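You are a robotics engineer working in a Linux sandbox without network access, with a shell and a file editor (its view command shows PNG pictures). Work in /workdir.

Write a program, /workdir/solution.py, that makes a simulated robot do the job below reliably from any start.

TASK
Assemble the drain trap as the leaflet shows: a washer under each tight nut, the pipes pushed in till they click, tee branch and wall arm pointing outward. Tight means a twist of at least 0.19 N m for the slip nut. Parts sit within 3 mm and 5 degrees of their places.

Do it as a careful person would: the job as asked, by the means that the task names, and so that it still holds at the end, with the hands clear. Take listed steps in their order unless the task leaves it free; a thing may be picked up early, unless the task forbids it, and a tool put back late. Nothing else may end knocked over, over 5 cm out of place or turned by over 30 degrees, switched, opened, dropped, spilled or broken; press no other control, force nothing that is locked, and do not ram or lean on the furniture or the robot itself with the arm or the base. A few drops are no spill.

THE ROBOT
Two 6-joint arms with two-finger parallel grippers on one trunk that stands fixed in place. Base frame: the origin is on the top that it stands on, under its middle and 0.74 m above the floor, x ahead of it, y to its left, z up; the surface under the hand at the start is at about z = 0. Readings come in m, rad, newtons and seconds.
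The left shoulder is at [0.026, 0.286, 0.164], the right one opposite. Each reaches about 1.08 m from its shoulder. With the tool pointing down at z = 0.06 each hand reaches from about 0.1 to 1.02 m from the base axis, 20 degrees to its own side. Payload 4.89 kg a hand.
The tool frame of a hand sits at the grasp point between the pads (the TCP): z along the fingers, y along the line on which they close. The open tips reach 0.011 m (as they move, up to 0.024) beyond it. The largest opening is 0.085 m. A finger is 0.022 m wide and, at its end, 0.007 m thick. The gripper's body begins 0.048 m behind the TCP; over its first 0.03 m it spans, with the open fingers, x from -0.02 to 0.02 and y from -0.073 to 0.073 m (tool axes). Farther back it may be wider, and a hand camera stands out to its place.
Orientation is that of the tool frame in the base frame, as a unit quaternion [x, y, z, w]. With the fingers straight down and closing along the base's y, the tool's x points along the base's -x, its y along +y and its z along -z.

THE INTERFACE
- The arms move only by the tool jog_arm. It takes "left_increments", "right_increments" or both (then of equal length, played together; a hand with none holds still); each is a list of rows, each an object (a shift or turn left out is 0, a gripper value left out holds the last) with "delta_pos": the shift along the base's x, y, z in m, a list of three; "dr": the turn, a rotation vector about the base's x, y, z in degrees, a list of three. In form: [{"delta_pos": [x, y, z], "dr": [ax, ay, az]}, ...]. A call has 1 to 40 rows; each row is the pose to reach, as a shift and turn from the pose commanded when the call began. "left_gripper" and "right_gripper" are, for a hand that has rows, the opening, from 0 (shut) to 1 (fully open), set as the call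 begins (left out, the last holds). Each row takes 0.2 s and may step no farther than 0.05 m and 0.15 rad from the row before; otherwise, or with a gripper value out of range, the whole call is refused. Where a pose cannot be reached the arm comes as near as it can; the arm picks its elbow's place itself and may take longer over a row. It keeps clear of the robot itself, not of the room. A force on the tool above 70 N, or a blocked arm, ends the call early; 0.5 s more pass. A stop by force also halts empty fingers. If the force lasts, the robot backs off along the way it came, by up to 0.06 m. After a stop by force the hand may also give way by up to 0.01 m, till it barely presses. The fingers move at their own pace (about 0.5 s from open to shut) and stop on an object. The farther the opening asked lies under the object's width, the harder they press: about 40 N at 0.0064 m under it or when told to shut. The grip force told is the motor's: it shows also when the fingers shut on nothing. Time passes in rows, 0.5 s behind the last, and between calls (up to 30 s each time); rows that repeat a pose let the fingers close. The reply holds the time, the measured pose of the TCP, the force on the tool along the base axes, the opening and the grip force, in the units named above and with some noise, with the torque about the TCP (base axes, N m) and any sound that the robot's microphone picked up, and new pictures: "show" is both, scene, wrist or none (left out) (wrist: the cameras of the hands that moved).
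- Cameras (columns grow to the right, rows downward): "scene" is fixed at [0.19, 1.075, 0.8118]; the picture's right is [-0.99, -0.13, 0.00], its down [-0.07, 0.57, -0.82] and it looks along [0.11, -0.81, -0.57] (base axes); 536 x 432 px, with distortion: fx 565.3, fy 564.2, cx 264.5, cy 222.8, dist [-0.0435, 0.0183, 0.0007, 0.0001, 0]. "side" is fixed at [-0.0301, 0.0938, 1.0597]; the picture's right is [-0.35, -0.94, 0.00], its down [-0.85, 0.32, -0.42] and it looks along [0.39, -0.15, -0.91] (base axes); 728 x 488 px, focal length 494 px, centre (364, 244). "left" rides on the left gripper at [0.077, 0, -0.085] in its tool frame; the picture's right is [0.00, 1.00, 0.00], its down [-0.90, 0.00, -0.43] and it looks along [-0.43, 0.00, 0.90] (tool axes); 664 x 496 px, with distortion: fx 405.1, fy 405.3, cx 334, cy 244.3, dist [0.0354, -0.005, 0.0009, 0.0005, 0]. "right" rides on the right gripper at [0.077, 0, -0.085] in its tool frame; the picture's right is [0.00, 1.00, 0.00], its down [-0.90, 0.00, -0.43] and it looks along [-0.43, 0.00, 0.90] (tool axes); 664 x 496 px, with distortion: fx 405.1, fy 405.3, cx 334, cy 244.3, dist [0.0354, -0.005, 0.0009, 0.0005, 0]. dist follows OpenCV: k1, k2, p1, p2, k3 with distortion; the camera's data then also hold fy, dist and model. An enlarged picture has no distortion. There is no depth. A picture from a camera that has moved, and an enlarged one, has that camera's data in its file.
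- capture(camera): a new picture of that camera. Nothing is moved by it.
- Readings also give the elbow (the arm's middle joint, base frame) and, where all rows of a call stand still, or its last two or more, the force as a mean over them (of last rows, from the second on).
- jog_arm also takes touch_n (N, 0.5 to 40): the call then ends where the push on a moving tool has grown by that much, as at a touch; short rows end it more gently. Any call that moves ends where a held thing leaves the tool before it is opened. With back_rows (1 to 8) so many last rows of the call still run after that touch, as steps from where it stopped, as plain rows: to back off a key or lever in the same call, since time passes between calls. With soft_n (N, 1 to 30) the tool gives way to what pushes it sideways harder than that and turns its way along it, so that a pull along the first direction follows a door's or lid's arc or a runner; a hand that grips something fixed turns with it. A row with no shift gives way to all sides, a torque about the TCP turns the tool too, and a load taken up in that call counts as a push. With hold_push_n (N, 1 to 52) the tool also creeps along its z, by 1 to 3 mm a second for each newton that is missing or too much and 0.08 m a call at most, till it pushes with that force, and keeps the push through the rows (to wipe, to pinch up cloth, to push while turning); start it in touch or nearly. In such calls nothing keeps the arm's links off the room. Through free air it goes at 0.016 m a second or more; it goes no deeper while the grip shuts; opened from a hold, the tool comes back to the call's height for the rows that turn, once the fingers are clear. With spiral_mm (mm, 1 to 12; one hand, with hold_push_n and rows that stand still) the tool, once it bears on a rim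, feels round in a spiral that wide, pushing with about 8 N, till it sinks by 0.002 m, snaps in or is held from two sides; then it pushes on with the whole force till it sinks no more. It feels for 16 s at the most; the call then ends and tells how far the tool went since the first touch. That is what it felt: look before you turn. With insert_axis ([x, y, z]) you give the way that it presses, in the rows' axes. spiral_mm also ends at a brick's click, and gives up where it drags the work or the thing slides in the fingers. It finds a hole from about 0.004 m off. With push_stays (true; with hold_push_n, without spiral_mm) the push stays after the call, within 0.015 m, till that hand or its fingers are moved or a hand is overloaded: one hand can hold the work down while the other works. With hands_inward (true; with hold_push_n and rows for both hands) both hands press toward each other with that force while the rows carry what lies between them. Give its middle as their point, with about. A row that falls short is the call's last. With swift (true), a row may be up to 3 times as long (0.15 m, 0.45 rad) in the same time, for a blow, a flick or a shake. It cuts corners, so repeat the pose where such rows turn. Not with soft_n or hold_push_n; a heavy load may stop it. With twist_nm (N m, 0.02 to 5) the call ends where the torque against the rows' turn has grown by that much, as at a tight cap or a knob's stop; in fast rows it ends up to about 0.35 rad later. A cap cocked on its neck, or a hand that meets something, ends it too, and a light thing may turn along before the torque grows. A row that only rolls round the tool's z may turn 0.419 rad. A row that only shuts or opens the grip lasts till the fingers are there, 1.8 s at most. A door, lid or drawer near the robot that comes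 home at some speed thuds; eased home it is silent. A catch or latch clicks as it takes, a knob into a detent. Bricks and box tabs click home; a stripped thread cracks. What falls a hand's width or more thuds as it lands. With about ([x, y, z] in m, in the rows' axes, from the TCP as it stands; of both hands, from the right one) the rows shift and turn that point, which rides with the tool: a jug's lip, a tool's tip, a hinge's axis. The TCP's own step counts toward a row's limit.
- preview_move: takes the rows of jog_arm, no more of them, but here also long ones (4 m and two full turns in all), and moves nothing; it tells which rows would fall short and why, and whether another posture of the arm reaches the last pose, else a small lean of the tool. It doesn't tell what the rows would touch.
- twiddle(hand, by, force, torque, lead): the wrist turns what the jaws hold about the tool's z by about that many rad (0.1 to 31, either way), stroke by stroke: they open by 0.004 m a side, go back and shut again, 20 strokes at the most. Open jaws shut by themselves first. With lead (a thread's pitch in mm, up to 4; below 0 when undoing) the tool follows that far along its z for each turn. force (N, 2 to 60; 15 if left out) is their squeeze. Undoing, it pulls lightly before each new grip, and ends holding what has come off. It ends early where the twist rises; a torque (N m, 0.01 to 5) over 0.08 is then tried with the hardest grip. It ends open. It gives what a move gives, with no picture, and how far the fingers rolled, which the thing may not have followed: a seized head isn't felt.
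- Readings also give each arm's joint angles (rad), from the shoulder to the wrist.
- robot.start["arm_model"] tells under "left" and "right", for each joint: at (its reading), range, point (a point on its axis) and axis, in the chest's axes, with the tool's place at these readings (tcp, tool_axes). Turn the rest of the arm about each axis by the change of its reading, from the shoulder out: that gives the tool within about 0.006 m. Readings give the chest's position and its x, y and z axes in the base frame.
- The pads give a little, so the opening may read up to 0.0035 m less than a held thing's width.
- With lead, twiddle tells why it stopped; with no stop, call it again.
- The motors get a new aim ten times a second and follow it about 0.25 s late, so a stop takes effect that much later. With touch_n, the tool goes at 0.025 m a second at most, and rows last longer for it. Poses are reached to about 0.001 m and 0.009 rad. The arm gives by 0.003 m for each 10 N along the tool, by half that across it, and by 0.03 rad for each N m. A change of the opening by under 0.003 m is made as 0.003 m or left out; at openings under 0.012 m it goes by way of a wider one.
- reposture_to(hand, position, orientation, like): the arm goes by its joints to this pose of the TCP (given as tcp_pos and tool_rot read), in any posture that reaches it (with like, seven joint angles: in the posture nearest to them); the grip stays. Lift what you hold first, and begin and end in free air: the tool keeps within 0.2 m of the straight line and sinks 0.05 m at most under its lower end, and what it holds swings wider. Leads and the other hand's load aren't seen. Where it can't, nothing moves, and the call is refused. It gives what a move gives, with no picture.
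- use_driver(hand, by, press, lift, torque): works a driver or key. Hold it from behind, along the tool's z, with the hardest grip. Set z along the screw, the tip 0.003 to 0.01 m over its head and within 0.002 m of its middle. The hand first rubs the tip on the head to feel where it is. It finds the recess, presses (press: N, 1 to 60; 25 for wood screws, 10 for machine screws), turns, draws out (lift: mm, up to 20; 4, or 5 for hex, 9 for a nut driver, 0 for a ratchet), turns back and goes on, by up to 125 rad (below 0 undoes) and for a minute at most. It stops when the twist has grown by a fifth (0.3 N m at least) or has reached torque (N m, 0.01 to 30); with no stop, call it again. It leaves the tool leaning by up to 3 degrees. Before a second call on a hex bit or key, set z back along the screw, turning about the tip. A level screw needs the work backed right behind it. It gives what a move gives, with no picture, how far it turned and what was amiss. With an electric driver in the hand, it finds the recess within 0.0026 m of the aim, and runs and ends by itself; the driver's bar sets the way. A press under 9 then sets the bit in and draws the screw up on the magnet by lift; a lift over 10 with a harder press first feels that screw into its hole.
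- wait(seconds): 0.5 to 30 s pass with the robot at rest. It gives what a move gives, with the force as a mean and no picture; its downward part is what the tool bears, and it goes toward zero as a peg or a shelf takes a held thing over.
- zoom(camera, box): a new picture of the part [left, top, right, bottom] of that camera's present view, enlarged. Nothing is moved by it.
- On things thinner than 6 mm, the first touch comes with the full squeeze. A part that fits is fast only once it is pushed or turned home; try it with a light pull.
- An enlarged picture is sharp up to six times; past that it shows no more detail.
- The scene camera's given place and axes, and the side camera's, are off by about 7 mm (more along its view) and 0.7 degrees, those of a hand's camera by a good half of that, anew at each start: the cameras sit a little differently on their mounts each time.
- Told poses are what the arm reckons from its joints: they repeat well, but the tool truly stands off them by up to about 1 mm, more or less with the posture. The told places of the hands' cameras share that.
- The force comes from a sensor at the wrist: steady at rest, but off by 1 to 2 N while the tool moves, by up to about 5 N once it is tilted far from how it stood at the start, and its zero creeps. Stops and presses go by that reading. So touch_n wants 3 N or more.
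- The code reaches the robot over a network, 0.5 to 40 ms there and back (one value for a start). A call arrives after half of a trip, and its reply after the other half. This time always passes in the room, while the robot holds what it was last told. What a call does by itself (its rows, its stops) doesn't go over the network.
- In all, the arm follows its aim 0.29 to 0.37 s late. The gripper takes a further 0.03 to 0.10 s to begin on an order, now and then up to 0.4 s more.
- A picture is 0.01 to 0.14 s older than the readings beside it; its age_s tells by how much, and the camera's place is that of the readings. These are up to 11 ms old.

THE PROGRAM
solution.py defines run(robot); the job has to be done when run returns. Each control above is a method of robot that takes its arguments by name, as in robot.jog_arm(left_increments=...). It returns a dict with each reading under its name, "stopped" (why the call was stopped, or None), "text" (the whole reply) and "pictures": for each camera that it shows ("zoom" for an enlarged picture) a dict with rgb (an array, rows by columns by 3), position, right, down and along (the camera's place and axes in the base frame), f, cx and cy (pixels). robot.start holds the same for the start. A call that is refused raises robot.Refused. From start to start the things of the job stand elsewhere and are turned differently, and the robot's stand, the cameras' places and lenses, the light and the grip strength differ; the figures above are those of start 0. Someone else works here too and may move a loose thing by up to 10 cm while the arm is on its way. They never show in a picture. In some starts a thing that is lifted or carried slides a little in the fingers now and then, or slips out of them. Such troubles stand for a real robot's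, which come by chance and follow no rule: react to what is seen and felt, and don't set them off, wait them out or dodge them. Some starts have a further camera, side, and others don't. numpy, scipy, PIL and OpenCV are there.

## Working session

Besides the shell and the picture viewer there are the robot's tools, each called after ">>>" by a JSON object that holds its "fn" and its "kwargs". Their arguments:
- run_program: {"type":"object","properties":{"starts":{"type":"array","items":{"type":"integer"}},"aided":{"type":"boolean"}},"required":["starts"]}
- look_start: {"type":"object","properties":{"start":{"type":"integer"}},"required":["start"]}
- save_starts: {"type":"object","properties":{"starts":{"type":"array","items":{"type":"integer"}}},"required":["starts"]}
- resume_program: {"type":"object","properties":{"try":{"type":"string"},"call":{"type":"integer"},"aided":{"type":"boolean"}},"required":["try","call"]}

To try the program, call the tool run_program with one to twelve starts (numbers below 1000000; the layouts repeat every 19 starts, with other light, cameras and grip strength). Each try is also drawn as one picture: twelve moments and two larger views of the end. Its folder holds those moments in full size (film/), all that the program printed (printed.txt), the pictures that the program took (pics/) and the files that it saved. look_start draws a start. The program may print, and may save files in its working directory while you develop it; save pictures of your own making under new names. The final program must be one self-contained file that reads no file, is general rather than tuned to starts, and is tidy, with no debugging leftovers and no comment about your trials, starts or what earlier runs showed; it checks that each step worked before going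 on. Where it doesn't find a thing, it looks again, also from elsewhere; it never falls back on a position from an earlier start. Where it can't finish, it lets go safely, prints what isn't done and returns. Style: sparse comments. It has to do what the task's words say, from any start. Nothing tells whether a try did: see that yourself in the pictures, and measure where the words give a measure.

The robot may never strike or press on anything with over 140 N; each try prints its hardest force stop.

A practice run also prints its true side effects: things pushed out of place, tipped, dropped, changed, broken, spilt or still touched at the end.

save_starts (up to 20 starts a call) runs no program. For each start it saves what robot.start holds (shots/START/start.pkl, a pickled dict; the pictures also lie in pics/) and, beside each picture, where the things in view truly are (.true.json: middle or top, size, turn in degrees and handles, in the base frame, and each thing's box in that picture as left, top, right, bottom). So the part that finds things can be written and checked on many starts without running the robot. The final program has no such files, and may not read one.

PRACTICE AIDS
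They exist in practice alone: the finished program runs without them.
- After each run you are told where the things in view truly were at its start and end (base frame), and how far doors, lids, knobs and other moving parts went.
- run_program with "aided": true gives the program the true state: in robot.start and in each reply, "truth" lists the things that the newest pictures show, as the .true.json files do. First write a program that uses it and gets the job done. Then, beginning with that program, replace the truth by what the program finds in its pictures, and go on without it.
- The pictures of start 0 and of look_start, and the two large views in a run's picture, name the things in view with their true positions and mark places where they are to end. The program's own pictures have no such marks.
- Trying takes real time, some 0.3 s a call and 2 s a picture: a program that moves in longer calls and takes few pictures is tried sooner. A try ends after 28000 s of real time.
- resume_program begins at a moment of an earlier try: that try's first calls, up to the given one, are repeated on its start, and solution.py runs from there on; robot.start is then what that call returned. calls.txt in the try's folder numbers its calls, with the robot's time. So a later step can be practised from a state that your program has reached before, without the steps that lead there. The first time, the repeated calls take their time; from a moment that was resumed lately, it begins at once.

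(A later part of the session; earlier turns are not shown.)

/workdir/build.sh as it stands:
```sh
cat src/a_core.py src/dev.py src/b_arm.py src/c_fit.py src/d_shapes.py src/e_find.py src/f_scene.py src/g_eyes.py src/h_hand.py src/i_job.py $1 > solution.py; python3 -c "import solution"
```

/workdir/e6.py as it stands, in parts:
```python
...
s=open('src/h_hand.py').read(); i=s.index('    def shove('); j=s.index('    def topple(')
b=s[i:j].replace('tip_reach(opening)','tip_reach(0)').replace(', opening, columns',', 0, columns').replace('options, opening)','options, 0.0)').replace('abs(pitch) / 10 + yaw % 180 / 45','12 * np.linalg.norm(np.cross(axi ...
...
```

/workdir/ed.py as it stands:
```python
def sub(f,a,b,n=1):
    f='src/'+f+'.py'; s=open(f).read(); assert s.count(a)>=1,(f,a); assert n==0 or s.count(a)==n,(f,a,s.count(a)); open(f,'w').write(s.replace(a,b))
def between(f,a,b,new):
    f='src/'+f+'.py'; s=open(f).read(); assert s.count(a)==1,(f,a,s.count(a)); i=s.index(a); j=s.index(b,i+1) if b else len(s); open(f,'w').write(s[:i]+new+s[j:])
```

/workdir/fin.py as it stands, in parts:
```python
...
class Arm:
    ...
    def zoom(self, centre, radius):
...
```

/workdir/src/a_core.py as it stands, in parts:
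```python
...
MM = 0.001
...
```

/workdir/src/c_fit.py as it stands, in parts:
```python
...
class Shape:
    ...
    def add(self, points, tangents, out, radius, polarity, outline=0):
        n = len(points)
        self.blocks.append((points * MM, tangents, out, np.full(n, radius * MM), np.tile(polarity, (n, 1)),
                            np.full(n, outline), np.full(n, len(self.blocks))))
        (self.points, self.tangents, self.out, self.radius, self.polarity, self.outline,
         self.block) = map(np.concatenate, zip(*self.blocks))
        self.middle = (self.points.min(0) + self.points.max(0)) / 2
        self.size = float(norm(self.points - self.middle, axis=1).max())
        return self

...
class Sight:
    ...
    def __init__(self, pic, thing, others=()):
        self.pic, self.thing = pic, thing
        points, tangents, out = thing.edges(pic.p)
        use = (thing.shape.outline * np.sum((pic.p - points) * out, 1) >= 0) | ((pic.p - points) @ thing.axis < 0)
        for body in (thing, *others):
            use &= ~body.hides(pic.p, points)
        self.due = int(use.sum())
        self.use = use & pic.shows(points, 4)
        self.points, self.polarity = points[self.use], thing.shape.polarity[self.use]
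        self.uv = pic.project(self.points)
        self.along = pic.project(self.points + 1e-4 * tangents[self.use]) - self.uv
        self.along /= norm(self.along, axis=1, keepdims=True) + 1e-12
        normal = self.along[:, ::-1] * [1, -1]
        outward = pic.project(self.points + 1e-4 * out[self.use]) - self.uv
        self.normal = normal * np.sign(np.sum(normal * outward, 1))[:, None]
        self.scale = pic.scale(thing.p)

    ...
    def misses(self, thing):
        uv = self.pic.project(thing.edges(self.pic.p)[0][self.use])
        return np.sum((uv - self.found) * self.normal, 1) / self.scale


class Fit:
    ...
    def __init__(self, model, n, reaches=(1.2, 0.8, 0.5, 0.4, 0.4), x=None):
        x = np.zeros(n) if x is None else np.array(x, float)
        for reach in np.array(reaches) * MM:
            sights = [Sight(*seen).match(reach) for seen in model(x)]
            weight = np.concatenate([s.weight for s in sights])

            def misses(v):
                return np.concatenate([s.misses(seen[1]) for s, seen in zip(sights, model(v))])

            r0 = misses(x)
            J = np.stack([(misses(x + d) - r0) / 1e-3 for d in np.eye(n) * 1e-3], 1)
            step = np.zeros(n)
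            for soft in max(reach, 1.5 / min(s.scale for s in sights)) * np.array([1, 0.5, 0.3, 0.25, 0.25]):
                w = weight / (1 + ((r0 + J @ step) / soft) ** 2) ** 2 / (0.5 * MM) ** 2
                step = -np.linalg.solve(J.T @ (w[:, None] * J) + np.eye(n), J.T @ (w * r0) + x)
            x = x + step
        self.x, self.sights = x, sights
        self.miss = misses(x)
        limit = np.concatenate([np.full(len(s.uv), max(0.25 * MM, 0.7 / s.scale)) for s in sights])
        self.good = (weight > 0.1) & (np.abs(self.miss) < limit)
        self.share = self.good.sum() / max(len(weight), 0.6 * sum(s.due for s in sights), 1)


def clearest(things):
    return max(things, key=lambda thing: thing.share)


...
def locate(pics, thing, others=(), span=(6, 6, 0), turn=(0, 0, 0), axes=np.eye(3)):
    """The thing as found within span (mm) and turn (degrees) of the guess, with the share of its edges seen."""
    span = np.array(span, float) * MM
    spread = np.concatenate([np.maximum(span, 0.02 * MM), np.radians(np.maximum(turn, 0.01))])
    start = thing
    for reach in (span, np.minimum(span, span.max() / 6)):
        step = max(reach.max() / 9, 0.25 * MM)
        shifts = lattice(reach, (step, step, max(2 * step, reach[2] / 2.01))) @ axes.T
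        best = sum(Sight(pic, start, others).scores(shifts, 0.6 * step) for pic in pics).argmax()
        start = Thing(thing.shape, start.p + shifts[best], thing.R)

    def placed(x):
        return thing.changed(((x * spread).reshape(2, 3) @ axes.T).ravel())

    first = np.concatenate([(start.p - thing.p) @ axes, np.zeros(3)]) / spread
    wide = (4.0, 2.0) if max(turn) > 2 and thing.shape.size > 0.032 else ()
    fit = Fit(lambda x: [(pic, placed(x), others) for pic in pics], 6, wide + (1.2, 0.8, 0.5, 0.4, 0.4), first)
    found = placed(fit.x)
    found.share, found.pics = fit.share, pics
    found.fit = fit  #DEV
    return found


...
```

```bash
cd /workdir && cat > u1.py <<'EOF'
from ed import *
sub('c_fit', '''                            np.full(n, outline), np.full(n, len(self.blocks))))
        (self.points, self.tangents, self.out, self.radius, self.polarity, self.outline,
         self.block) = map(np.concatenate, zip(*self.blocks))
''', '''                            np.full(n, outline)))
        columns = map(np.concatenate, zip(*self.blocks))
        self.points, self.tangents, self.out, self.radius, self.polarity, self.outline = columns
''')
sub('c_fit', "        self.pic, self.thing = pic, thing\n", "        self.pic = pic\n")
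between('c_fit', "        self.x, self.sights = x, sights\n", "\n\ndef clearest", '''        limit = np.concatenate([np.full(len(s.uv), max(0.25 * MM, 0.7 / s.scale)) for s in sights])
        good = (weight > 0.1) & (np.abs(misses(x)) < limit)
        self.x, self.share = x, good.sum() / max(len(weight), 0.6 * sum(s.due for s in sights), 1)
''')
sub('c_fit', "    found.fit = fit  #DEV\n", "")
EOF
python3 u1.py; sed -n 255,290p src/c_fit.py; bash build.sh; ls runs | tail -5; ls runs/$(ls runs | tail -1) | head; ls start0/pics; grep -l -i leaflet *.py | head
```

```text
        return np.sum((uv - self.found) * self.normal, 1) / self.scale


class Fit:
    """Fits the n numbers of model(x), which yields (picture, thing, things in the way), to the edges in the pictures.
    The numbers are scaled so that 1 is a likely size."""

    def __init__(self, model, n, reaches=(1.2, 0.8, 0.5, 0.4, 0.4), x=None):
        x = np.zeros(n) if x is None else np.array(x, float)
        for reach in np.array(reaches) * MM:
            sights = [Sight(*seen).match(reach) for seen in model(x)]
            weight = np.concatenate([s.weight for s in sights])

            def misses(v):
                return np.concatenate([s.misses(seen[1]) for s, seen in zip(sights, model(v))])

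            r0 = misses(x)
            J = np.stack([(misses(x + d) - r0) / 1e-3 for d in np.eye(n) * 1e-3], 1)
            step = np.zeros(n)
            for soft in max(reach, 1.5 / min(s.scale for s in sights)) * np.array([1, 0.5, 0.3, 0.25, 0.25]):
                w = weight / (1 + ((r0 + J @ step) / soft) ** 2) ** 2 / (0.5 * MM) ** 2
                step = -np.linalg.solve(J.T @ (w[:, None] * J) + np.eye(n), J.T @ (w * r0) + x)
            x = x + step
        limit = np.concatenate([np.full(len(s.uv), max(0.25 * MM, 0.7 / s.scale)) for s in sights])
        good = (weight > 0.1) & (np.abs(misses(x)) < limit)
        self.x, self.share = x, good.sum() / max(len(weight), 0.6 * sum(s.due for s in sights), 1)


def clearest(things):
    return max(things, key=lambda thing: thing.share)


def lattice(span, steps):
    grid = [np.arange(-(r // d), r // d + 1) * d for r, d in zip(span, steps)]
    return np.stack(np.meshgrid(*grid), -1).reshape(-1, 3)

034_start125
034_start127
034_start128
034_start129
034_start130
calls.txt
film
film.png
log.txt
pics
printed.txt
solution.py
000_left.json
000_left.png
000_right.json
000_right.png
000_scene.json
000_scene.png
000_side.json
000_side.png
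```

View /workdir/start0/pics/000_side.png

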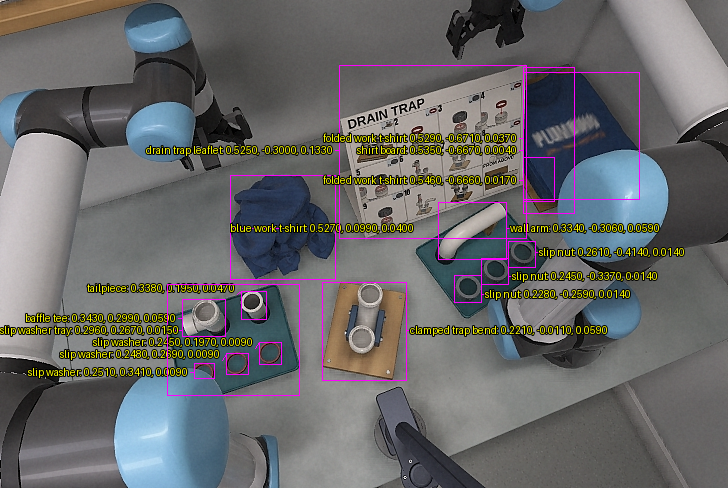

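```bash
cd /workdir && ls runs | head -8; for d in $(ls -d runs/* | head -3); do echo $d; ls $d/pics | grep png | head -20; done
```

```text
028_start3
028_start8
029_start10
029_start14
029_start16
029_start3
030_start100
030_start101
runs/028_start3
000_left.png
000_right.png
000_scene.png
000_side.png
007_left.png
011_zoom.png
015_zoom.png
019_zoom.png
022_zoom.png
026_zoom.png
029_zoom.png
033_zoom.png
036_left.png
037_zoom.png
038_zoom.png
039_zoom.png
040_zoom.png
041_zoom.png
043_zoom.png
044_zoom.png
runs/028_start8
000_left.png
000_right.png
000_scene.png
000_side.png
007_left.png
011_zoom.png
015_zoom.png
019_zoom.png
022_zoom.png
026_zoom.png
029_zoom.png
033_zoom.png
037_left.png
038_zoom.png
039_zoom.png
040_zoom.png
041_zoom.png
042_zoom.png
043_zoom.png
044_zoom.png
runs/029_start10
000_left.png
000_right.png
000_scene.png
000_side.png
007_left.png
011_zoom.png
015_zoom.png
019_zoom.png
022_zoom.png
026_zoom.png
029_zoom.png
033_zoom.png
036_left.png
037_zoom.png
038_zoom.png
039_zoom.png
040_zoom.png
042_zoom.png
043_zoom.png
044_zoom.png
```

```bash
cd /workdir && cat > solution.py <<'EOF'
def run(robot):
    robot.zoom(camera='side', box=[335, 60, 535, 245])
    robot.zoom(camera='side', box=[335, 90, 465, 200])
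    robot.zoom(camera='side', box=[410, 70, 540, 180])
    robot.zoom(camera='side', box=[345, 140, 475, 245])
    robot.zoom(camera='side', box=[410, 120, 540, 225])
EOF
```

```text
(no output)
```

>>> {"fn": "run_program", "kwargs": {"starts": [0], "aided": true}}

```text
start 0: the program ran to its end; ended at 0 s after 5 calls; force stops 0; side effects: none; picture: runs/035_start0/film.png
truly, at the start (base frame, m): clamped trap bend middle [0.221, -0.011, 0.059], turned -31.0 degrees; slip washer middle [0.251, 0.341, 0.009], turned -92.0 degrees; slip washer middle [0.248, 0.269, 0.009], turned -92.0 degrees; slip washer middle [0.245, 0.197, 0.009], turned -92.0 degrees; slip nut middle [0.228, -0.259, 0.014], turned -78.0 degrees; slip nut middle [0.245, -0.337, 0.014], turned -78.0 degrees; baffle tee middle [0.343, 0.299, 0.059], turned -92.0 degrees; wall arm middle [0.334, -0.306, 0.059], turned -78.0 degrees; slip nut middle [0.261, -0.414, 0.014], turned -78.0 degrees; tailpiece middle [0.338, 0.195, 0.047], turned -92.0 degrees; blue work t-shirt middle [0.527, 0.099, 0.04], its own corners (two of the hem, then the upper outer ends) [[0.41, 0.109, 0.002], [0.538, 0.117, 0.002], [0.426, -0.005, 0.002], [0.454, 0.169, 0.001]], the middle of its top edge [0.661, 0.075, 0.005], 13% lying open; drain trap leaflet middle [0.525, -0.3, 0.133], turned -90.0 degrees; slip washer tray middle [0.296, 0.267, 0.015], turned -92.0 degrees; folded work t-shirt middle [0.529, -0.671, 0.037], turned -89.0 degrees; folded work t-shirt middle [0.546, -0.666, 0.017], turned -91.0 degrees; shirt board middle [0.535, -0.667, 0.004], turned -90.0 degrees
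truly, at the end (base frame, m): clamped trap bend middle [0.221, -0.011, 0.059], turned -31.0 degrees; slip washer middle [0.251, 0.341, 0.009], turned -92.0 degrees; slip washer middle [0.248, 0.269, 0.009], turned -92.0 degrees; slip washer middle [0.245, 0.197, 0.009], turned -92.0 degrees; slip nut middle [0.228, -0.259, 0.014], turned -78.0 degrees; slip nut middle [0.245, -0.337, 0.014], turned -78.0 degrees; baffle tee middle [0.343, 0.299, 0.059], turned -92.0 degrees; wall arm middle [0.334, -0.306, 0.059], turned -78.0 degrees; slip nut middle [0.261, -0.414, 0.014], turned -78.0 degrees; tailpiece middle [0.338, 0.195, 0.047], turned -92.0 degrees; blue work t-shirt middle [0.527, 0.099, 0.04], its own corners (two of the hem, then the upper outer ends) [[0.41, 0.109, 0.002], [0.538, 0.117, 0.002], [0.426, -0.005, 0.002], [0.454, 0.169, 0.001]], the middle of its top edge [0.661, 0.075, 0.005], 13% lying open; drain trap leaflet middle [0.525, -0.3, 0.133], turned -90.0 degrees; slip washer tray middle [0.296, 0.267, 0.015], turned -92.0 degrees; folded work t-shirt middle [0.529, -0.671, 0.037], turned -89.0 degrees; folded work t-shirt middle [0.546, -0.666, 0.017], turned -91.0 degrees; shirt board middle [0.535, -0.667, 0.004], turned -90.0 degrees
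```

```bash
cd /workdir && bash build.sh; ls runs/035_start0/pics
```

```text
000_left.json
000_left.png
000_right.json
000_right.png
000_scene.json
000_scene.png
000_side.json
000_side.png
001_zoom.json
001_zoom.png
002_zoom.json
002_zoom.png
003_zoom.json
003_zoom.png
004_zoom.json
004_zoom.png
005_zoom.json
005_zoom.png
```

View /workdir/runs/035_start0/pics/001_zoom.png

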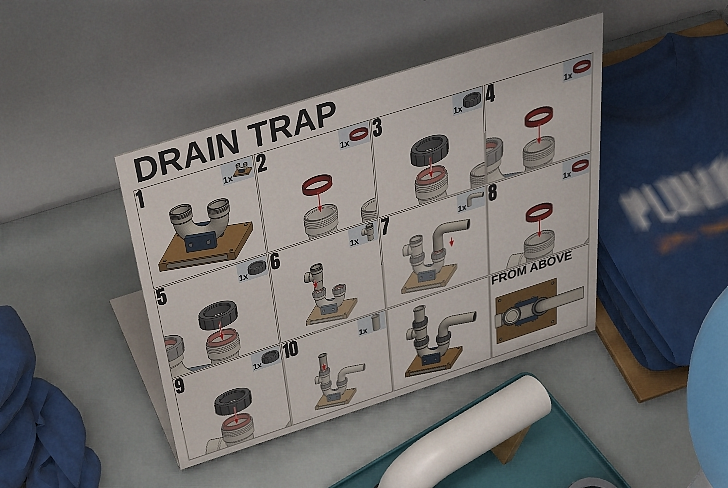

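```bash
cd /workdir && rm -rf runs/028_* runs/029_* && df -h /workdir | tail -1 && cat x5.py && cat log.sh && bash build.sh x5.py
```

```text
/dev/vda        252G  3.1G   79G   4% /


_jog, _init, _search, _fetch = Arm.jog, Job.__init__, Eyes.search, Job.fetch
PLAN, DONE = {}, set()
NAMES = dict(zip(KINDS, ('slip washer', 'slip nut', 'wall arm', 'baffle tee', 'tailpiece')))
def _job_init(self, robot):
    _init(self, robot); self.arm.job = self
    self.rng = np.random.default_rng(int(robot.start['pictures']['left']['rgb'].sum()) + SEED)
def _plan(self, kind, seat):
    key = (kind, tuple(seat.p))
    if key not in DONE:
        DONE.add(key); PLAN.clear()
        if self.rng.random() < ODDS[KINDS.index(kind)]: PLAN[kind] = int(self.rng.uniform(6, 42))
    _fetch(self, kind, seat)
def _slip(self, poses, opening=None, **options):
    job = getattr(self, 'job', None); held = job and job.scene.held
    if held and held.kind in PLAN and not options:
        n = PLAN[held.kind]
        if n < len(poses):
            del PLAN[held.kind]
            if n: _jog(self, poses[:n])
            _jog(self, poses[n:n + 3], held.kind.opening + 0.01)
            _jog(self, [self.aim] * 2, held.kind.width - 0.012 - 0.007 * (held.kind is TAILPIECE))
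            self.stopped = 'slipped'; self.resume(); note('SLIP', held.kind.name, show(self.pose))
            return
        PLAN[held.kind] -= len(poses)
    _jog(self, poses, opening, **options)
def _told(self, kind, hint=None):
    t0 = time.time(); _search(self, kind, hint)
    seen = set()
    for camera in ('left', 'scene'):
        truth = self.arm.robot.capture(camera=camera).get('truth') or []
        seen |= {tuple(np.round(np.array(t['centre']) * 1e3).astype(int).tolist()) for t in truth if t['name'] == NAMES[kind] and 'centre' in t}
    mine = [p.middle * 1e3 for p in self.scene.listed(kind)]
    note('TRUTH', kind.name, '%d/%d' % (len(mine), kind.count), 'real %.0f' % (time.time() - t0),
         [(s, int(min([np.linalg.norm(m - s) for m in mine] + [999]))) for s in seen if min([np.linalg.norm(m - s) for m in mine] + [999]) > 4])
Job.__init__, Arm.jog, Eyes.search, Job.fetch = _job_init, _slip, _told, _plan
SEED, ODDS = 5, (0.3, 0.5, 1, 1, 1)
# log.sh run [pattern]
for d in runs/$1_start*; do echo "#### $d"; cat $(find $d -name log.txt) $d/printed.txt | grep -E "${2:-TROUBLE|SLIP|TRUTH|  ! |examined|spiral|hidden|END|Stopped|Error|laid}" | cut -c1-${W:-150} | head -${N:-45}; done
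```

```bash
cd /workdir && sed -i 's/^SEED, ODDS = .*/SEED, ODDS = 7, (0.4, 0.5, 0.5, 0.5, 0.5)/' x5.py && bash build.sh x5.py
```

```text
(no output)
```

>>> {"fn": "run_program", "kwargs": {"starts": [1,5,9,12,17], "aided": true}}

```text
start 1: the program ran to its end; ended at 919 s after 499 calls; force stops 0; side effects: none; picture: runs/036_start1/film.png
truly, at the start (base frame, m): clamped trap bend middle [0.304, -0.002, 0.059], turned 84.0 degrees; slip washer middle [0.225, 0.329, 0.009], turned -92.0 degrees; slip washer middle [0.222, 0.257, 0.009], turned -92.0 degrees; slip washer middle [0.22, 0.185, 0.009], turned -92.0 degrees; slip nut middle [0.214, -0.226, 0.014], turned -77.0 degrees; slip nut middle [0.231, -0.303, 0.014], turned -77.0 degrees; baffle tee middle [0.316, 0.288, 0.059], turned -92.0 degrees; wall arm middle [0.32, -0.271, 0.059], turned -77.0 degrees; slip nut middle [0.248, -0.38, 0.014], turned -77.0 degrees; tailpiece middle [0.313, 0.184, 0.047], turned -92.0 degrees; drain trap leaflet middle [0.52, -0.297, 0.133], turned -92.0 degrees; blue work t-shirt middle [0.527, 0.099, 0.04], its own corners (two of the hem, then the upper outer ends) [[0.41, 0.109, 0.002], [0.538, 0.117, 0.002], [0.426, -0.005, 0.002], [0.454, 0.169, 0.001]], the middle of its top edge [0.661, 0.075, 0.005], 13% lying open; folded work t-shirt middle [0.529, -0.671, 0.037], turned -89.0 degrees; folded work t-shirt middle [0.546, -0.666, 0.017], turned -91.0 degrees; slip washer tray middle [0.27, 0.256, 0.015], turned -92.0 degrees; disposer motor leaflet middle [0.629, 0.345, 0.813], turned -90.0 degrees
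truly, at the end (base frame, m): clamped trap bend middle [0.303, -0.001, 0.059], turned 83.0 degrees; slip washer middle [0.297, -0.047, 0.206], turned -133.0 degrees; slip washer middle [0.308, 0.044, 0.12], turned -110.0 degrees; slip washer middle [0.298, -0.047, 0.12], turned -104.0 degrees; slip nut middle [0.297, -0.047, 0.117], turned -50.0 degrees; slip nut middle [0.297, -0.047, 0.203], turned -71.0 degrees; baffle tee middle [0.296, -0.061, 0.149], turned 83.0 degrees; wall arm middle [0.315, 0.102, 0.149], turned 84.0 degrees; slip nut middle [0.308, 0.044, 0.117], turned -112.0 degrees; tailpiece middle [0.297, -0.047, 0.223], turned -84.0 degrees; slip washer tray middle [0.27, 0.256, 0.015], turned -92.0 degrees; blue work t-shirt middle [0.527, 0.099, 0.04], its own corners (two of the hem, then the upper outer ends) [[0.41, 0.109, 0.002], [0.538, 0.117, 0.002], [0.426, -0.005, 0.002], [0.454, 0.169, 0.001]], the middle of its top edge [0.661, 0.075, 0.005], 13% lying open; grinding chamber leaflet middle [0.629, -0.115, 0.813], turned -90.0 degrees

start 5: the program ran to its end; ended at 1448 s after 689 calls; force stops 0; side effects: none; picture: runs/036_start5/film.png
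truly, at the start (base frame, m): clamped trap bend middle [0.309, -0.004, 0.059], turned -91.0 degrees; slip washer middle [0.231, 0.331, 0.009], turned -94.0 degrees; slip washer middle [0.226, 0.259, 0.009], turned -94.0 degrees; slip washer middle [0.221, 0.188, 0.009], turned -94.0 degrees; slip nut middle [0.236, -0.244, 0.014], turned -92.0 degrees; slip nut middle [0.233, -0.323, 0.014], turned -92.0 degrees; baffle tee middle [0.321, 0.286, 0.059], turned -94.0 degrees; wall arm middle [0.327, -0.315, 0.059], turned -92.0 degrees; slip nut middle [0.23, -0.402, 0.014], turned -92.0 degrees; tailpiece middle [0.314, 0.183, 0.047], turned -94.0 degrees; drain trap leaflet middle [0.523, -0.295, 0.133], turned -88.0 degrees; blue work t-shirt middle [0.527, 0.098, 0.04], its own corners (two of the hem, then the upper outer ends) [[0.41, 0.108, 0.002], [0.538, 0.117, 0.002], [0.426, -0.006, 0.002], [0.454, 0.169, 0.001]], the middle of its top edge [0.661, 0.074, 0.005], 13% lying open; slip nut tray middle [0.277, -0.325, 0.038], turned -92.0 degrees; slip washer tray middle [0.274, 0.256, 0.015], turned -94.0 degrees
truly, at the end (base frame, m): clamped trap bend middle [0.307, -0.003, 0.059], turned -91.0 degrees; slip washer middle [0.231, 0.331, 0.009], turned -94.0 degrees; slip washer middle [0.306, -0.05, 0.12], turned -70.0 degrees; slip washer middle [0.307, 0.042, 0.12], turned -94.0 degrees; slip nut middle [0.307, 0.043, 0.117], turned -94.0 degrees; slip nut middle [0.306, -0.049, 0.117], turned -106.0 degrees; baffle tee middle [0.351, 0.412, 0.055], turned 89.0 degrees; wall arm middle [0.327, -0.315, 0.059], turned -92.0 degrees; slip nut middle [0.23, -0.402, 0.014], turned -92.0 degrees; tailpiece middle [0.314, 0.183, 0.047], turned -94.0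 degrees; slip washer tray middle [0.274, 0.256, 0.015], turned -94.0 degrees; blue work t-shirt middle [0.527, 0.098, 0.04], its own corners (two of the hem, then the upper outer ends) [[0.41, 0.108, 0.002], [0.538, 0.117, 0.002], [0.426, -0.006, 0.002], [0.454, 0.169, 0.001]], the middle of its top edge [0.661, 0.074, 0.005], 13% lying open; grinding chamber leaflet middle [0.629, -0.115, 0.813], turned -90.0 degrees
Stopped: the tee is not to be found. Not done: tee, room for the wall arm, wall arm, washer on the tee, nut on the tee, tailpiece.

start 9: the program ran to its end; ended at 1747 s after 935 calls; force stops 0; side effects: none; picture: runs/036_start9/film.png
truly, at the start (base frame, m): clamped trap bend middle [0.273, 0.008, 0.059], turned 167.0 degrees; slip washer middle [0.228, 0.34, 0.009], turned -90.0 degrees; slip washer middle [0.228, 0.268, 0.009], turned -90.0 degrees; slip washer middle [0.228, 0.196, 0.009], turned -90.0 degrees; slip nut middle [0.241, -0.251, 0.014], turned -82.0 degrees; slip nut middle [0.252, -0.329, 0.014], turned -82.0 degrees; baffle tee middle [0.321, 0.301, 0.059], turned -90.0 degrees; wall arm middle [0.343, -0.304, 0.059], turned -82.0 degrees; slip nut middle [0.263, -0.408, 0.014], turned -82.0 degrees; tailpiece middle [0.321, 0.198, 0.047], turned -90.0 degrees; drain trap leaflet middle [0.53, -0.289, 0.133], turned -88.0 degrees; blue work t-shirt middle [0.527, 0.098, 0.04], its own corners (two of the hem, then the upper outer ends) [[0.41, 0.108, 0.002], [0.538, 0.117, 0.002], [0.426, -0.006, 0.002], [0.454, 0.169, 0.001]], the middle of its top edge [0.661, 0.074, 0.005], 13% lying open; slip washer tray middle [0.276, 0.268, 0.015], turned -90.0 degrees; folded work t-shirt middle [0.529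, -0.671, 0.037], turned -89.0 degrees; folded work t-shirt middle [0.546, -0.666, 0.017], turned -91.0 degrees; shirt board middle [0.535, -0.667, 0.004], turned -90.0 degrees
truly, at the end (base frame, m): clamped trap bend middle [0.273, 0.009, 0.059], turned 166.0 degrees; slip washer middle [0.317, -0.002, 0.206], turned -16.0 degrees; slip washer middle [0.228, 0.019, 0.12], turned -111.0 degrees; slip washer middle [0.317, -0.003, 0.12], turned -91.0 degrees; slip nut middle [0.317, -0.003, 0.117], turned -52.0 degrees; slip nut middle [0.228, 0.02, 0.117], turned -138.0 degrees; baffle tee middle [0.33, -0.006, 0.149], turned 167.0 degrees; wall arm middle [0.172, 0.033, 0.149], turned 166.0 degrees; slip nut middle [0.334, -0.044, 0.03], turned -51.0 degrees; tailpiece middle [0.321, 0.198, 0.047], turned -90.0 degrees; slip washer tray middle [0.276, 0.268, 0.015], turned -90.0 degrees; blue work t-shirt middle [0.527, 0.098, 0.04], its own corners (two of the hem, then the upper outer ends) [[0.41, 0.108, 0.002], [0.538, 0.117, 0.002], [0.426, -0.006, 0.002], [0.454, 0.169, 0.001]], the middle of its top edge [0.661, 0.074, 0.005], 13% lying open; grinding chamber leaflet middle [0.629, -0.115, 0.813], turned -90.0 degrees
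Stopped: the slip nut is not to be found. Not done: nut on the tee, tailpiece.

start 12: the program ran to its end; ended at 1255 s after 692 calls; force stops 0; side effects: none; picture: runs/036_start12/film.png
truly, at the start (base frame, m): clamped trap bend middle [0.172, -0.064, 0.059], turned 61.0 degrees; slip washer middle [0.181, 0.276, 0.009], turned -91.0 degrees; slip washer middle [0.179, 0.204, 0.009], turned -91.0 degrees; slip washer middle [0.178, 0.132, 0.009], turned -91.0 degrees; slip nut middle [0.191, -0.275, 0.014], turned -84.0 degrees; slip nut middle [0.199, -0.354, 0.014], turned -84.0 degrees; baffle tee middle [0.273, 0.236, 0.059], turned -91.0 degrees; wall arm middle [0.291, -0.332, 0.059], turned -84.0 degrees; slip nut middle [0.208, -0.432, 0.014], turned -84.0 degrees; tailpiece middle [0.271, 0.132, 0.047], turned -91.0 degrees; blue work t-shirt middle [0.477, 0.049, 0.04], its own corners (two of the hem, then the upper outer ends) [[0.36, 0.059, 0.002], [0.488, 0.067, 0.002], [0.377, -0.055, 0.002], [0.404, 0.119, 0.001]], the middle of its top edge [0.611, 0.025, 0.005], 13% lying open; folded work t-shirt middle [0.479, -0.721, 0.037], turned -89.0 degrees; folded work t-shirt middle [0.496, -0.716, 0.017], turned -91.0 degrees; shirt board middle [0.485, -0.717, 0.004], turned -90.0 degrees; drain trap leaflet middle [0.493, -0.334, 0.133], turned -93.0 degrees; slip washer tray middle [0.227, 0.203, 0.015], turned -91.0 degrees
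truly, at the end (base frame, m): clamped trap bend middle [0.171, -0.063, 0.059], turned 60.0 degrees; slip washer middle [0.148, -0.103, 0.206], turned -73.0 degrees; slip washer middle [0.194, -0.023, 0.12], turned -110.0 degrees; slip washer middle [0.148, -0.103, 0.12], turned -16.0 degrees; slip nut middle [0.148, -0.103, 0.117], turned -77.0 degrees; slip nut middle [0.194, -0.023, 0.117], turned -18.0 degrees; baffle tee middle [0.142, -0.115, 0.149], turned 61.0 degrees; wall arm middle [0.223, 0.027, 0.149], turned 60.0 degrees; slip nut middle [0.148, -0.103, 0.203], turned -158.0 degrees; tailpiece middle [0.148, -0.103, 0.223], turned 13.0 degrees; slip washer tray middle [0.228, 0.203, 0.015], turned -91.0 degrees; grinding chamber leaflet middle [0.579, -0.165, 0.813], turned -90.0 degrees; blue work t-shirt middle [0.478, 0.049, 0.04], its own corners (two of the hem, then the upper outer ends) [[0.359, 0.058, 0.002], [0.488, 0.067, 0.002], [0.382, -0.041, 0.002], [0.404, 0.119, 0.001]], the middle of its top edge [0.611, 0.025, 0.005], 13% lying open

start 17: the program ran to its end; ended at 786 s after 442 calls; force stops 0; side effects: none; picture: runs/036_start17/film.png
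truly, at the start (base frame, m): clamped trap bend middle [0.227, -0.007, 0.059], turned 144.0 degrees; slip washer middle [0.259, 0.328, 0.009], turned -92.0 degrees; slip washer middle [0.256, 0.256, 0.009], turned -92.0 degrees; slip washer middle [0.254, 0.184, 0.009], turned -92.0 degrees; slip nut middle [0.227, -0.218, 0.014], turned -88.0 degrees; slip nut middle [0.231, -0.297, 0.014], turned -88.0 degrees; baffle tee middle [0.35, 0.286, 0.059], turned -92.0 degrees; wall arm middle [0.324, -0.281, 0.059], turned -88.0 degrees; slip nut middle [0.234, -0.376, 0.014], turned -88.0 degrees; tailpiece middle [0.347, 0.182, 0.047], turned -92.0 degrees; drain trap leaflet middle [0.514, -0.271, 0.133], turned -89.0 degrees; blue work t-shirt middle [0.527, 0.098, 0.04], its own corners (two of the hem, then the upper outer ends) [[0.41, 0.108, 0.002], [0.538, 0.117, 0.002], [0.426, -0.006, 0.002], [0.454, 0.169, 0.001]], the middle of its top edge [0.661, 0.074, 0.005], 13% lying open; slip washer tray middle [0.304, 0.254, 0.015], turned -92.0 degrees; grinding chamber leaflet middle [0.629, -0.115, 0.813], turned -90.0 degrees; slip nut tray middle [0.275, -0.295, 0.038], turned -88.0 degrees; disposer motor leaflet middle [0.629, 0.345, 0.813], turned -90.0 degrees
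truly, at the end (base frame, m): clamped trap bend middle [0.226, -0.006, 0.059], turned 144.0 degrees; slip washer middle [0.263, -0.032, 0.206], turned -131.0 degrees; slip washer middle [0.189, 0.021, 0.12], turned -151.0 degrees; slip washer middle [0.264, -0.033, 0.12], turned -92.0 degrees; slip nut middle [0.264, -0.033, 0.117], turned -82.0 degrees; slip nut middle [0.189, 0.021, 0.117], turned -103.0 degrees; baffle tee middle [0.275, -0.041, 0.149], turned 144.0 degrees; wall arm middle [0.143, 0.056, 0.149], turned 143.0 degrees; slip nut middle [0.264, -0.033, 0.203], turned -101.0 degrees; tailpiece middle [0.264, -0.033, 0.223], turned -95.0 degrees; slip washer tray middle [0.304, 0.254, 0.015], turned -92.0 degrees; blue work t-shirt middle [0.527, 0.098, 0.04], its own corners (two of the hem, then the upper outer ends) [[0.41, 0.108, 0.002], [0.538, 0.117, 0.002], [0.426, -0.006, 0.002], [0.454, 0.169, 0.001]], the middle of its top edge [0.661, 0.074, 0.005], 13% lying open; grinding chamber leaflet middle [0.629, -0.115, 0.813], turned -90.0 degrees
```

```bash
cd /workdir; for s in 5 9; do echo "### $s"; grep -nE "TROUBLE|SLIP|TRUTH|examined|laid|shoved|END|Error|==" runs/036_start$s/log.txt | cut -c1-170 | head -70; done
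```

```text
### 5
1:== parking the other arm t0 real 0
2:== finding the trap t2 real 4
62:== washer on A t96 real 117
73:== nut on A t136 real 137
87:== washer on B t249 real 201
93:SLIP washer [304.5 -45.8 159.1] y-65.5 l[8.6 4. ]
94:TROUBLE t275 the arm was stopped on its way
96:  examined washer [306.  -49.2 124.2] y-0.0 t1.0 s0.65
97:TRUTH washer 3/3 real 11 []
108:== nut on B t320 real 244
122:== tee t432 real 306
128:SLIP tee [328.2 191.3 254. ] y-47.9 l[ 0. -0.]
129:TROUBLE t456 the arm was stopped on its way
138:TRUTH tee 0/1 real 81 [((351, 412, 55), 999)]
140:TROUBLE t542 the tee is not to be found
148:TRUTH tee 0/1 real 73 [((351, 412, 55), 999)]
150:TROUBLE t622 the tee is not to be found
158:TRUTH tee 0/1 real 71 [((351, 412, 55), 999)]
160:TROUBLE t705 the tee is not to be found
169:TRUTH tee 0/1 real 79 [((351, 412, 55), 999)]
171:TROUBLE t791 the tee is not to be found
179:TRUTH tee 0/1 real 67 [((351, 412, 55), 999)]
181:TROUBLE t869 the tee is not to be found
191:  examined tee [300.6 -53.6 122.8] y89.5 t8.6 s0.26
192:TRUTH tee 0/1 real 94 [((351, 412, 55), 999)]
194:TROUBLE t977 the tee is not to be found
203:TRUTH tee 0/1 real 75 [((351, 412, 55), 999)]
205:TROUBLE t1062 the tee is not to be found
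215:  examined tee [302.1 -48.9  21.1] y87.4 t178.9 s0.29
216:TRUTH tee 0/1 real 89 [((351, 412, 55), 999)]
218:TROUBLE t1168 the tee is not to be found
226:  examined tee [306.2 -50.  147.3] y84.1 t11.3 s0.29
227:TRUTH tee 0/1 real 78 [((351, 412, 55), 999)]
229:TROUBLE t1262 the tee is not to be found
239:  examined tee [300.9 -46.  124.2] y89.8 t9.3 s0.32
240:TRUTH tee 0/1 real 87 [((351, 412, 55), 999)]
242:TROUBLE t1362 the tee is not to be found
251:TRUTH tee 0/1 real 72 [((351, 412, 55), 999)]
253:TROUBLE t1444 the tee is not to be found
272:END 6 t1448 real 1219
### 9
1:== parking the other arm t0 real 0
2:== finding the trap t2 real 4
69:== washer on A t94 real 113
80:== nut on A t132 real 133
87:SLIP slip nut [318.7  -2.6 163.7] y-60.0 l[-0.9 -0.6]
88:TROUBLE t156 the arm was stopped on its way
95:  examined slip nut [346.  -53.5  40.1] y0.0 t1.0 s0.61
96:TRUTH slip nut 3/3 real 35 []
110:== washer on B t300 real 241
121:== nut on B t329 real 258
127:SLIP slip nut [229.2  19.1 164.1] y-65.1 l[-0.7 -0.5]
128:TROUBLE t354 the arm was stopped on its way
130:  examined slip nut [228.8  17.9 133.9] y0.0 t1.2 s0.70
131:TRUTH slip nut 3/3 real 16 []
145:== tee t483 real 351
163:== room for the wall arm t532 real 390
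164:== wall arm t532 real 390
170:SLIP wall arm [216.8 -44.9 224.4] y-163.1 l[0.2 0. ]
171:TROUBLE t558 the arm was stopped on its way
176:  examined wall arm [ 401.3 -164.6  100.4] y-84.4 t30.8 s0.36
177:  examined wall arm [393.5 181.2 124.6] y-111.8 t8.9 s0.16
180:  examined wall arm [ 209.1 -138.5   20. ] y-140.7 t89.5 s0.88
181:TRUTH wall arm 1/1 real 58 []
207:== washer on the tee t736 real 528
212:SLIP washer [298.6 116.7 222. ] y-37.8 l[ 9.5 12.1]
213:TROUBLE t761 the arm was stopped on its way
216:  examined washer [272.2 196.6  13.9] y95.0 t0.5 s0.78
217:TRUTH washer 3/3 real 17 []
220:TROUBLE t802 the washer is not to be found
222:  examined washer [272.2 196.7  13.4] y51.4 t0.5 s0.73
223:TRUTH washer 3/3 real 11 []
234:== nut on the tee t854 real 592
239:SLIP slip nut [346.7 -53.3 257.8] y-60.0 l[ 0.2 -0.4]
240:TROUBLE t879 the arm was stopped on its way
247:  examined slip nut [259.9 -26.3  74.2] y76.7 t89.3 s0.27
248:  examined slip nut [ 446.  -125.9   20.3] y-43.7 t73.9 s0.27
249:  examined slip nut [313.  243.4  11.7] y-6.7 t105.1 s0.20
254:  examined slip nut [334.  -44.   41.5] y79.3 t1.1 s0.69
255:TRUTH slip nut 3/3 real 84 []
256: shoved [333.  -50.2  51. ] y80.0 l[14.8 -2.6] [ 321.7 -114.1   72.3] y80.0 l[14.7 -2.5] None
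257:TROUBLE t1007 the slip nut is not to be found
259:  examined slip nut [319.8 -81.2   1.8] y73.3 t104.4 s0.27
264:  examined slip nut [334.  -43.7  41. ] y0.0 t1.3 s0.80
265:TRUTH slip nut 3/3 real 42 []
266: shoved [333.1 -49.9  50.4] y80.0 l[14.8 -2.6] [ 321.5 -113.8   74. ] y79.9 l[14.9 -2.2] None
267:TROUBLE t1087 the slip nut is not to be found
269:  examined slip nut [319.5 -81.2  10.8] y-103.4 t89.6 s0.30
274:  examined slip nut [333.8 -44.   41.1] y79.3 t1.0 s0.74
275:TRUTH slip nut 3/3 real 41 []
276: shoved [332.9 -50.2  50.6] y80.0 l[14.8 -2.6] [ 321.1 -113.7   71.4] y79.9 l[14.5 -2.3] None
277:TROUBLE t1166 the slip nut is not to be found
283:  examined slip nut [333.9 -44.   41. ] y79.3 t1.2 s0.76
284:TRUTH slip nut 3/3 real 31 []
285: shoved [333.  -50.2  50.5] y80.0 l[14.8 -2.6] [ 321.7 -113.8   70.4] y80.0 l[14.4 -2.5] None
286:TROUBLE t1236 the slip nut is not to be found
292:  examined slip nut [333.7 -43.7  41. ] y79.3 t1.0 s0.81
293:TRUTH slip nut 3/3 real 30 []
294: shoved [332.8 -49.9  50.4] y80.0 l[14.8 -2.6] [ 321.  -113.8   72.8] y79.8 l[14.8 -2.8] None
295:TROUBLE t1304 the slip nut is not to be found
301:  examined slip nut [333.9 -44.   41.6] y0.0 t1.4 s0.66
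302:TRUTH slip nut 3/3 real 32 []
303: shoved [333.1 -50.3  51. ] y80.0 l[14.8 -2.6] [ 321.6 -113.9   71.9] y80.0 l[14.6 -2.4] None
304:TROUBLE t1375 the slip nut is not to be found
310:  examined slip nut [333.8 -44.   40.4] y79.3 t0.8 s0.83
311:TRUTH slip nut 3/3 real 31 []
312: shoved [332.9 -50.2  49.8] y80.0 l[14.8 -2.6] [ 320.7 -114.    71.2] y80.0 l[14.3 -3. ] None
313:TROUBLE t1444 the slip nut is not to be found
315:  examined slip nut [324.4 -61.   11.4] y76.6 t89.8 s0.63
320:  examined slip nut [334.  -44.   41.3] y79.3 t1.1 s0.75
321:TRUTH slip nut 3/3 real 41 []
```

```bash
cd /workdir && sed -n 122,150p runs/036_start5/log.txt | cut -c1-190; sed -n 254,258p runs/036_start9/log.txt | cut -c1-200; grep -n -i "slip\|capture" runs/036_start5/calls.txt | sed -n 1,30p | cut -c1-150; cat mont.py; ls runs/036_start5/pics/*left.png | tr '\n' ' ' | sed 's#runs/036_start5/pics/##g'
```

```text
== tee t432 real 306
 board [305.7  -3.8 118.4] y-90.2 t0.0 s0.98
take tee [319.2 272.3 155.9] y-48.8 l[ 0.1 -0. ] part [319.5 273.1 115.1] y86.4 t0.0 s0.78
take tee [319.6 273.5 114.5] y-48.8 l[ 0.1 -0. ] part [319.4 272.9 114.7] y86.6 t0.0 s0.89
 closed [319.6 273.5 114.8] y-48.8 l[ 0.1 -0. ] 48.5 [-0.3 -0.9  1.7] 41.1
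  ! t455 thud |  [327.5 191.2 253.8] y-47.9 l[ 0.1 -0. ]
SLIP tee [328.2 191.3 254. ] y-47.9 l[ 0. -0.]
TROUBLE t456 the arm was stopped on its way
  glance tee 1 [307.8  41.6 204.4] y89.7 t0.0 s0.00 -> [316.9  45.4 228.1] y90.5 t2.3 s0.30
  glance tee 1 [411.  393.9  33. ] y90.0 t90.0 s0.00 -> [349.7 417.8  -4.3] y-90.9 t173.9 s0.42
  glance tee 1 [365.1 -25.1  33. ] y90.0 t90.0 s0.00 -> [351.6  21.6  37.4] y-87.7 t106.5 s0.42
  glance tee 1 [424.5 213.5  33. ] y90.0 t90.0 s0.00 -> [322.  203.2  53.8] y-2.5 t8.0 s0.07
  glance tee 1 [359.3 -25.6  33. ] y90.0 t90.0 s0.00 -> [296.7 -43.5 150.3] y108.6 t27.1 s0.34
  glance tee 1 [381.1 405.5  33. ] y90.0 t90.0 s0.00 -> [369.3 455.7  18.9] y-59.5 t106.8 s0.32
  glance tee 1 [431.8 238.9  33. ] y90.0 t90.0 s0.00 -> [314.5 272.5  38.3] y-86.4 t40.6 s0.05
  glance tee 1 [446.3 345.2  33. ] y90.0 t90.0 s0.00 -> [366.6 281.9 -33.6] y66.3 t132.2 s0.15
TRUTH tee 0/1 real 81 [((351, 412, 55), 999)]
 board [306.   -4.  118.4] y-90.2 t0.0 s0.93
TROUBLE t542 the tee is not to be found
  glance tee 1 [307.8  41.6 204.4] y89.7 t0.0 s0.00 -> [307.2  52.6 192.7] y93.0 t6.1 s0.20
  glance tee 1 [365.1 -25.1  33. ] y90.0 t90.0 s0.00 -> [304.6  48.8  71.2] y-87.0 t0.6 s0.25
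  glance tee 1 [411.  393.9  33. ] y90.0 t90.0 s0.00 -> [349.6 444.6 -19.7] y-86.9 t176.1 s0.40
  glance tee 1 [381.1 407.9  33. ] y90.0 t90.0 s0.00 -> [369.3 455.7  19. ] y-59.9 t106.9 s0.33
  glance tee 1 [446.3 345.1  33. ] y90.0 t90.0 s0.00 -> [367.3 296.6 -32.3] y70.5 t144.7 s0.11
  glance tee 1 [431.8 241.3  33. ] y90.0 t90.0 s0.00 -> [344.1 271.8 -38.8] y-48.0 t160.4 s0.17
  glance tee 1 [424.6 215.9  33. ] y90.0 t90.0 s0.00 -> [353.  251.4  16.4] y-121.6 t132.0 s0.31
TRUTH tee 0/1 real 73 [((351, 412, 55), 999)]
 board [305.5  -3.9 118.4] y-90.3 t0.0 s0.98
TROUBLE t622 the tee is not to be found
  examined slip nut [334.  -44.   41.5] y79.3 t1.1 s0.69
TRUTH slip nut 3/3 real 84 []
 shoved [333.  -50.2  51. ] y80.0 l[14.8 -2.6] [ 321.7 -114.1   72.3] y80.0 l[14.7 -2.5] None
TROUBLE t1007 the slip nut is not to be found
  glance slip nut 1 [324.4 -98.4  41.5] y79.3 t1.1 s0.00 -> [317.5 -85.2  22.2] y80.1 t102.2 s0.49
6:6 15.7 s capture
30:30 47.9 s capture
45:45 57.4 s capture
54:54 65.7 s capture
67:67 79.8 s capture
74:74 87.5 s capture
80:80 95.5 s capture
174:174 295.1 s capture
175:175 295.1 s capture
233:233 434.4 s capture
258:258 473.2 s capture
262:262 482.8 s capture
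266:266 492.6 s capture
270:270 501.4 s capture
273:273 505.7 s capture
278:278 520.8 s capture
282:282 538.2 s capture
283:283 538.2 s capture
286:286 541.8 s capture
296:296 556.6 s capture
300:300 566.4 s capture
304:304 578.0 s capture
308:308 587.0 s capture
311:311 593.1 s capture
317:317 612.8 s capture
319:319 620.0 s capture
320:320 620.0 s capture
323:323 622.1 s capture
333:333 637.0 s capture
337:337 647.0 s capture
import sys,cv2,numpy as np
def mont(files,out,cols=3,w=640):
    ims=[]
    for f in files:
        im=cv2.imread(f) if isinstance(f,str) else f
        h=int(w*0.75)
        s=min(w/im.shape[1],h/im.shape[0])
        im=cv2.resize(im,None,fx=s,fy=s,interpolation=cv2.INTER_AREA if s<1 else cv2.INTER_CUBIC)
        c=np.zeros((h,w,3),np.uint8); c[:min(h,im.shape[0]),:min(w,im.shape[1])]=im[:h,:w]
        if isinstance(f,str): cv2.putText(c,f[-34:],(4,14),0,0.45,(0,255,255),1)
        ims.append(c)
    while len(ims)%cols: ims.append(np.zeros_like(ims[0]))
    cv2.imwrite(out,np.vstack([np.hstack(ims[i:i+cols]) for i in range(0,len(ims),cols)]))
if __name__=='__main__':
    mont(sys.argv[4:],sys.argv[1],int(sys.argv[2]),int(sys.argv[3]))
000_left.png 007_left.png 036_left.png 053_left.png 063_left.png 078_left.png 086_left.png 094_left.png 201_left.png 265_left.png 292_left.png 296_left.png 300_left.png 305_left.png 308_left.png 313_left.png 318_left.png 322_left.png 332_left.png 336_left.png 341_left.png 345_left.png 348_left.png 355_left.png 357_left.png 361_left.png 371_left.png 375_left.png 380_left.png 384_left.png 387_left.png 393_left.png 396_left.png 400_left.png 410_left.png 414_left.png 419_left.png 423_left.png 426_left.png 432_left.png 436_left.png 440_left.png 450_left.png 454_left.png 458_left.png 463_left.png 467_left.png 472_left.png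 474_left.png 478_left.png 488_left.png 492_left.png 496_left.png 502_left.png 505_left.png 511_left.png 521_left.png 525_left.png 534_left.png 538_left.png 541_left.png 546_left.png 553_left.png 556_left.png 559_left.png 563_left.png 573_left.png 577_left.png 581_left.png 586_left.png 590_left.png 596_left.png 605_left.png 609_left.png 618_left.png 622_left.png 625_left.png 630_left.png 636_left.png 639_left.png 648_left.png 652_left.png 661_left.png 665_left.png 669_left.png 674_left.png 681_left.png 684_left.png 693_left.png 697_left.png 706_left.png 710_left.png 713_left.png 718_left.png 724_left.png 727_left.png 731_left.png 735_left.png 
```

View /workdir/runs/036_start5/film.png

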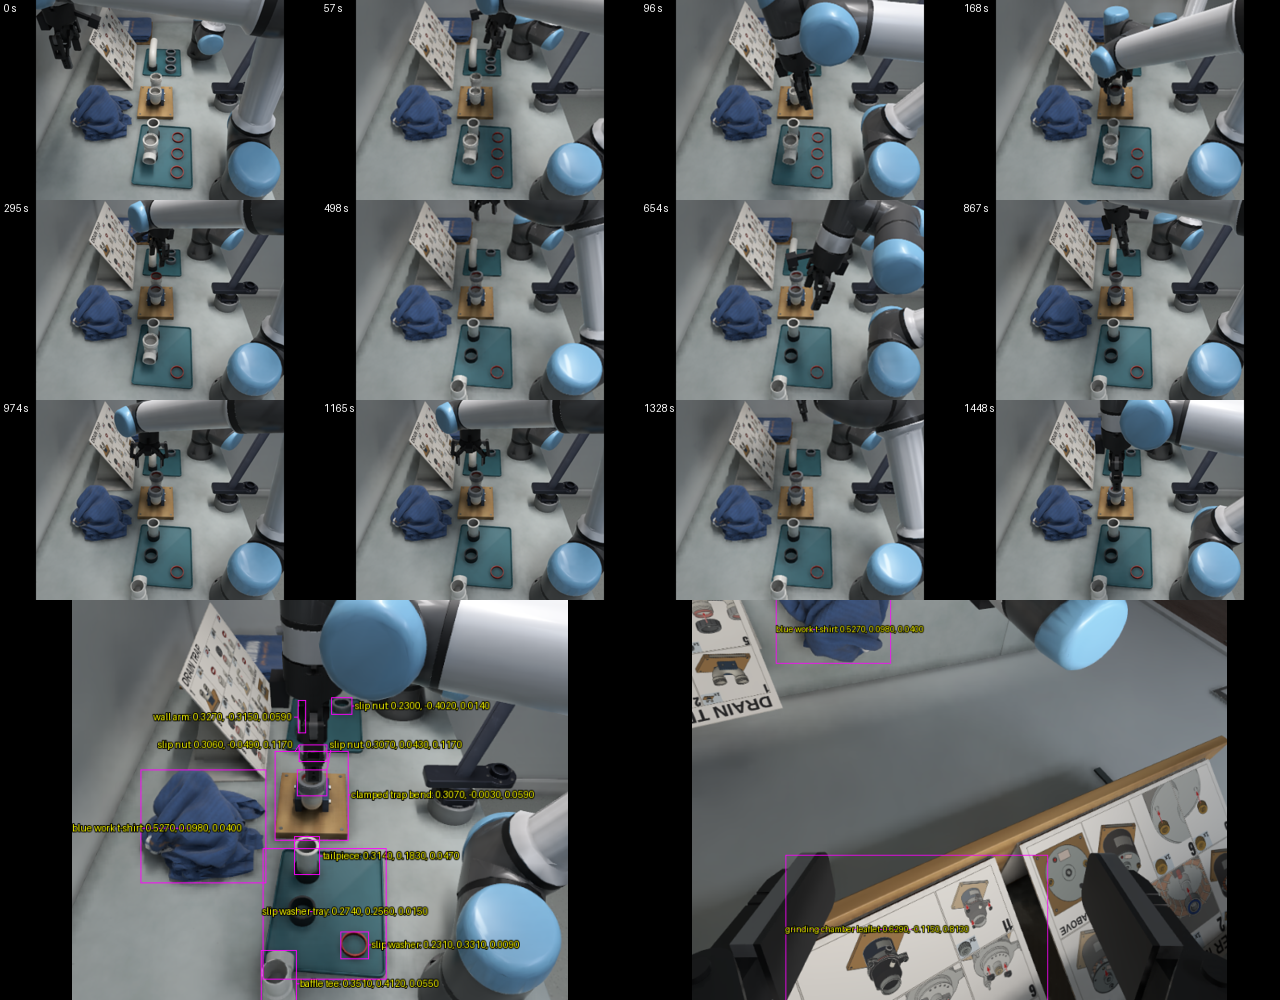

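```bash
cd /workdir && awk '$2>985 && $2<1010' runs/036_start9/calls.txt | cut -c1-260; ls runs/036_start9/film
```

```text
562 985.1 s jog_arm
563 989.7 s jog_arm
564 991.9 s jog_arm
565 993.1 s jog_arm
566 997.6 s jog_arm
567 998.8 s jog_arm
568 1002.8 s jog_arm
569 1005.8 s jog_arm
570 1005.8 s preview_move
571 1007.0 s jog_arm
572 1007.0 s preview_move
573 1008.2 s jog_arm
00_0s.png
01_51s.png
02_136s.png
03_205s.png
04_364s.png
05_590s.png
06_822s.png
07_980s.png
08_1139s.png
09_1277s.png
10_1565s.png
11_1747s.png
```

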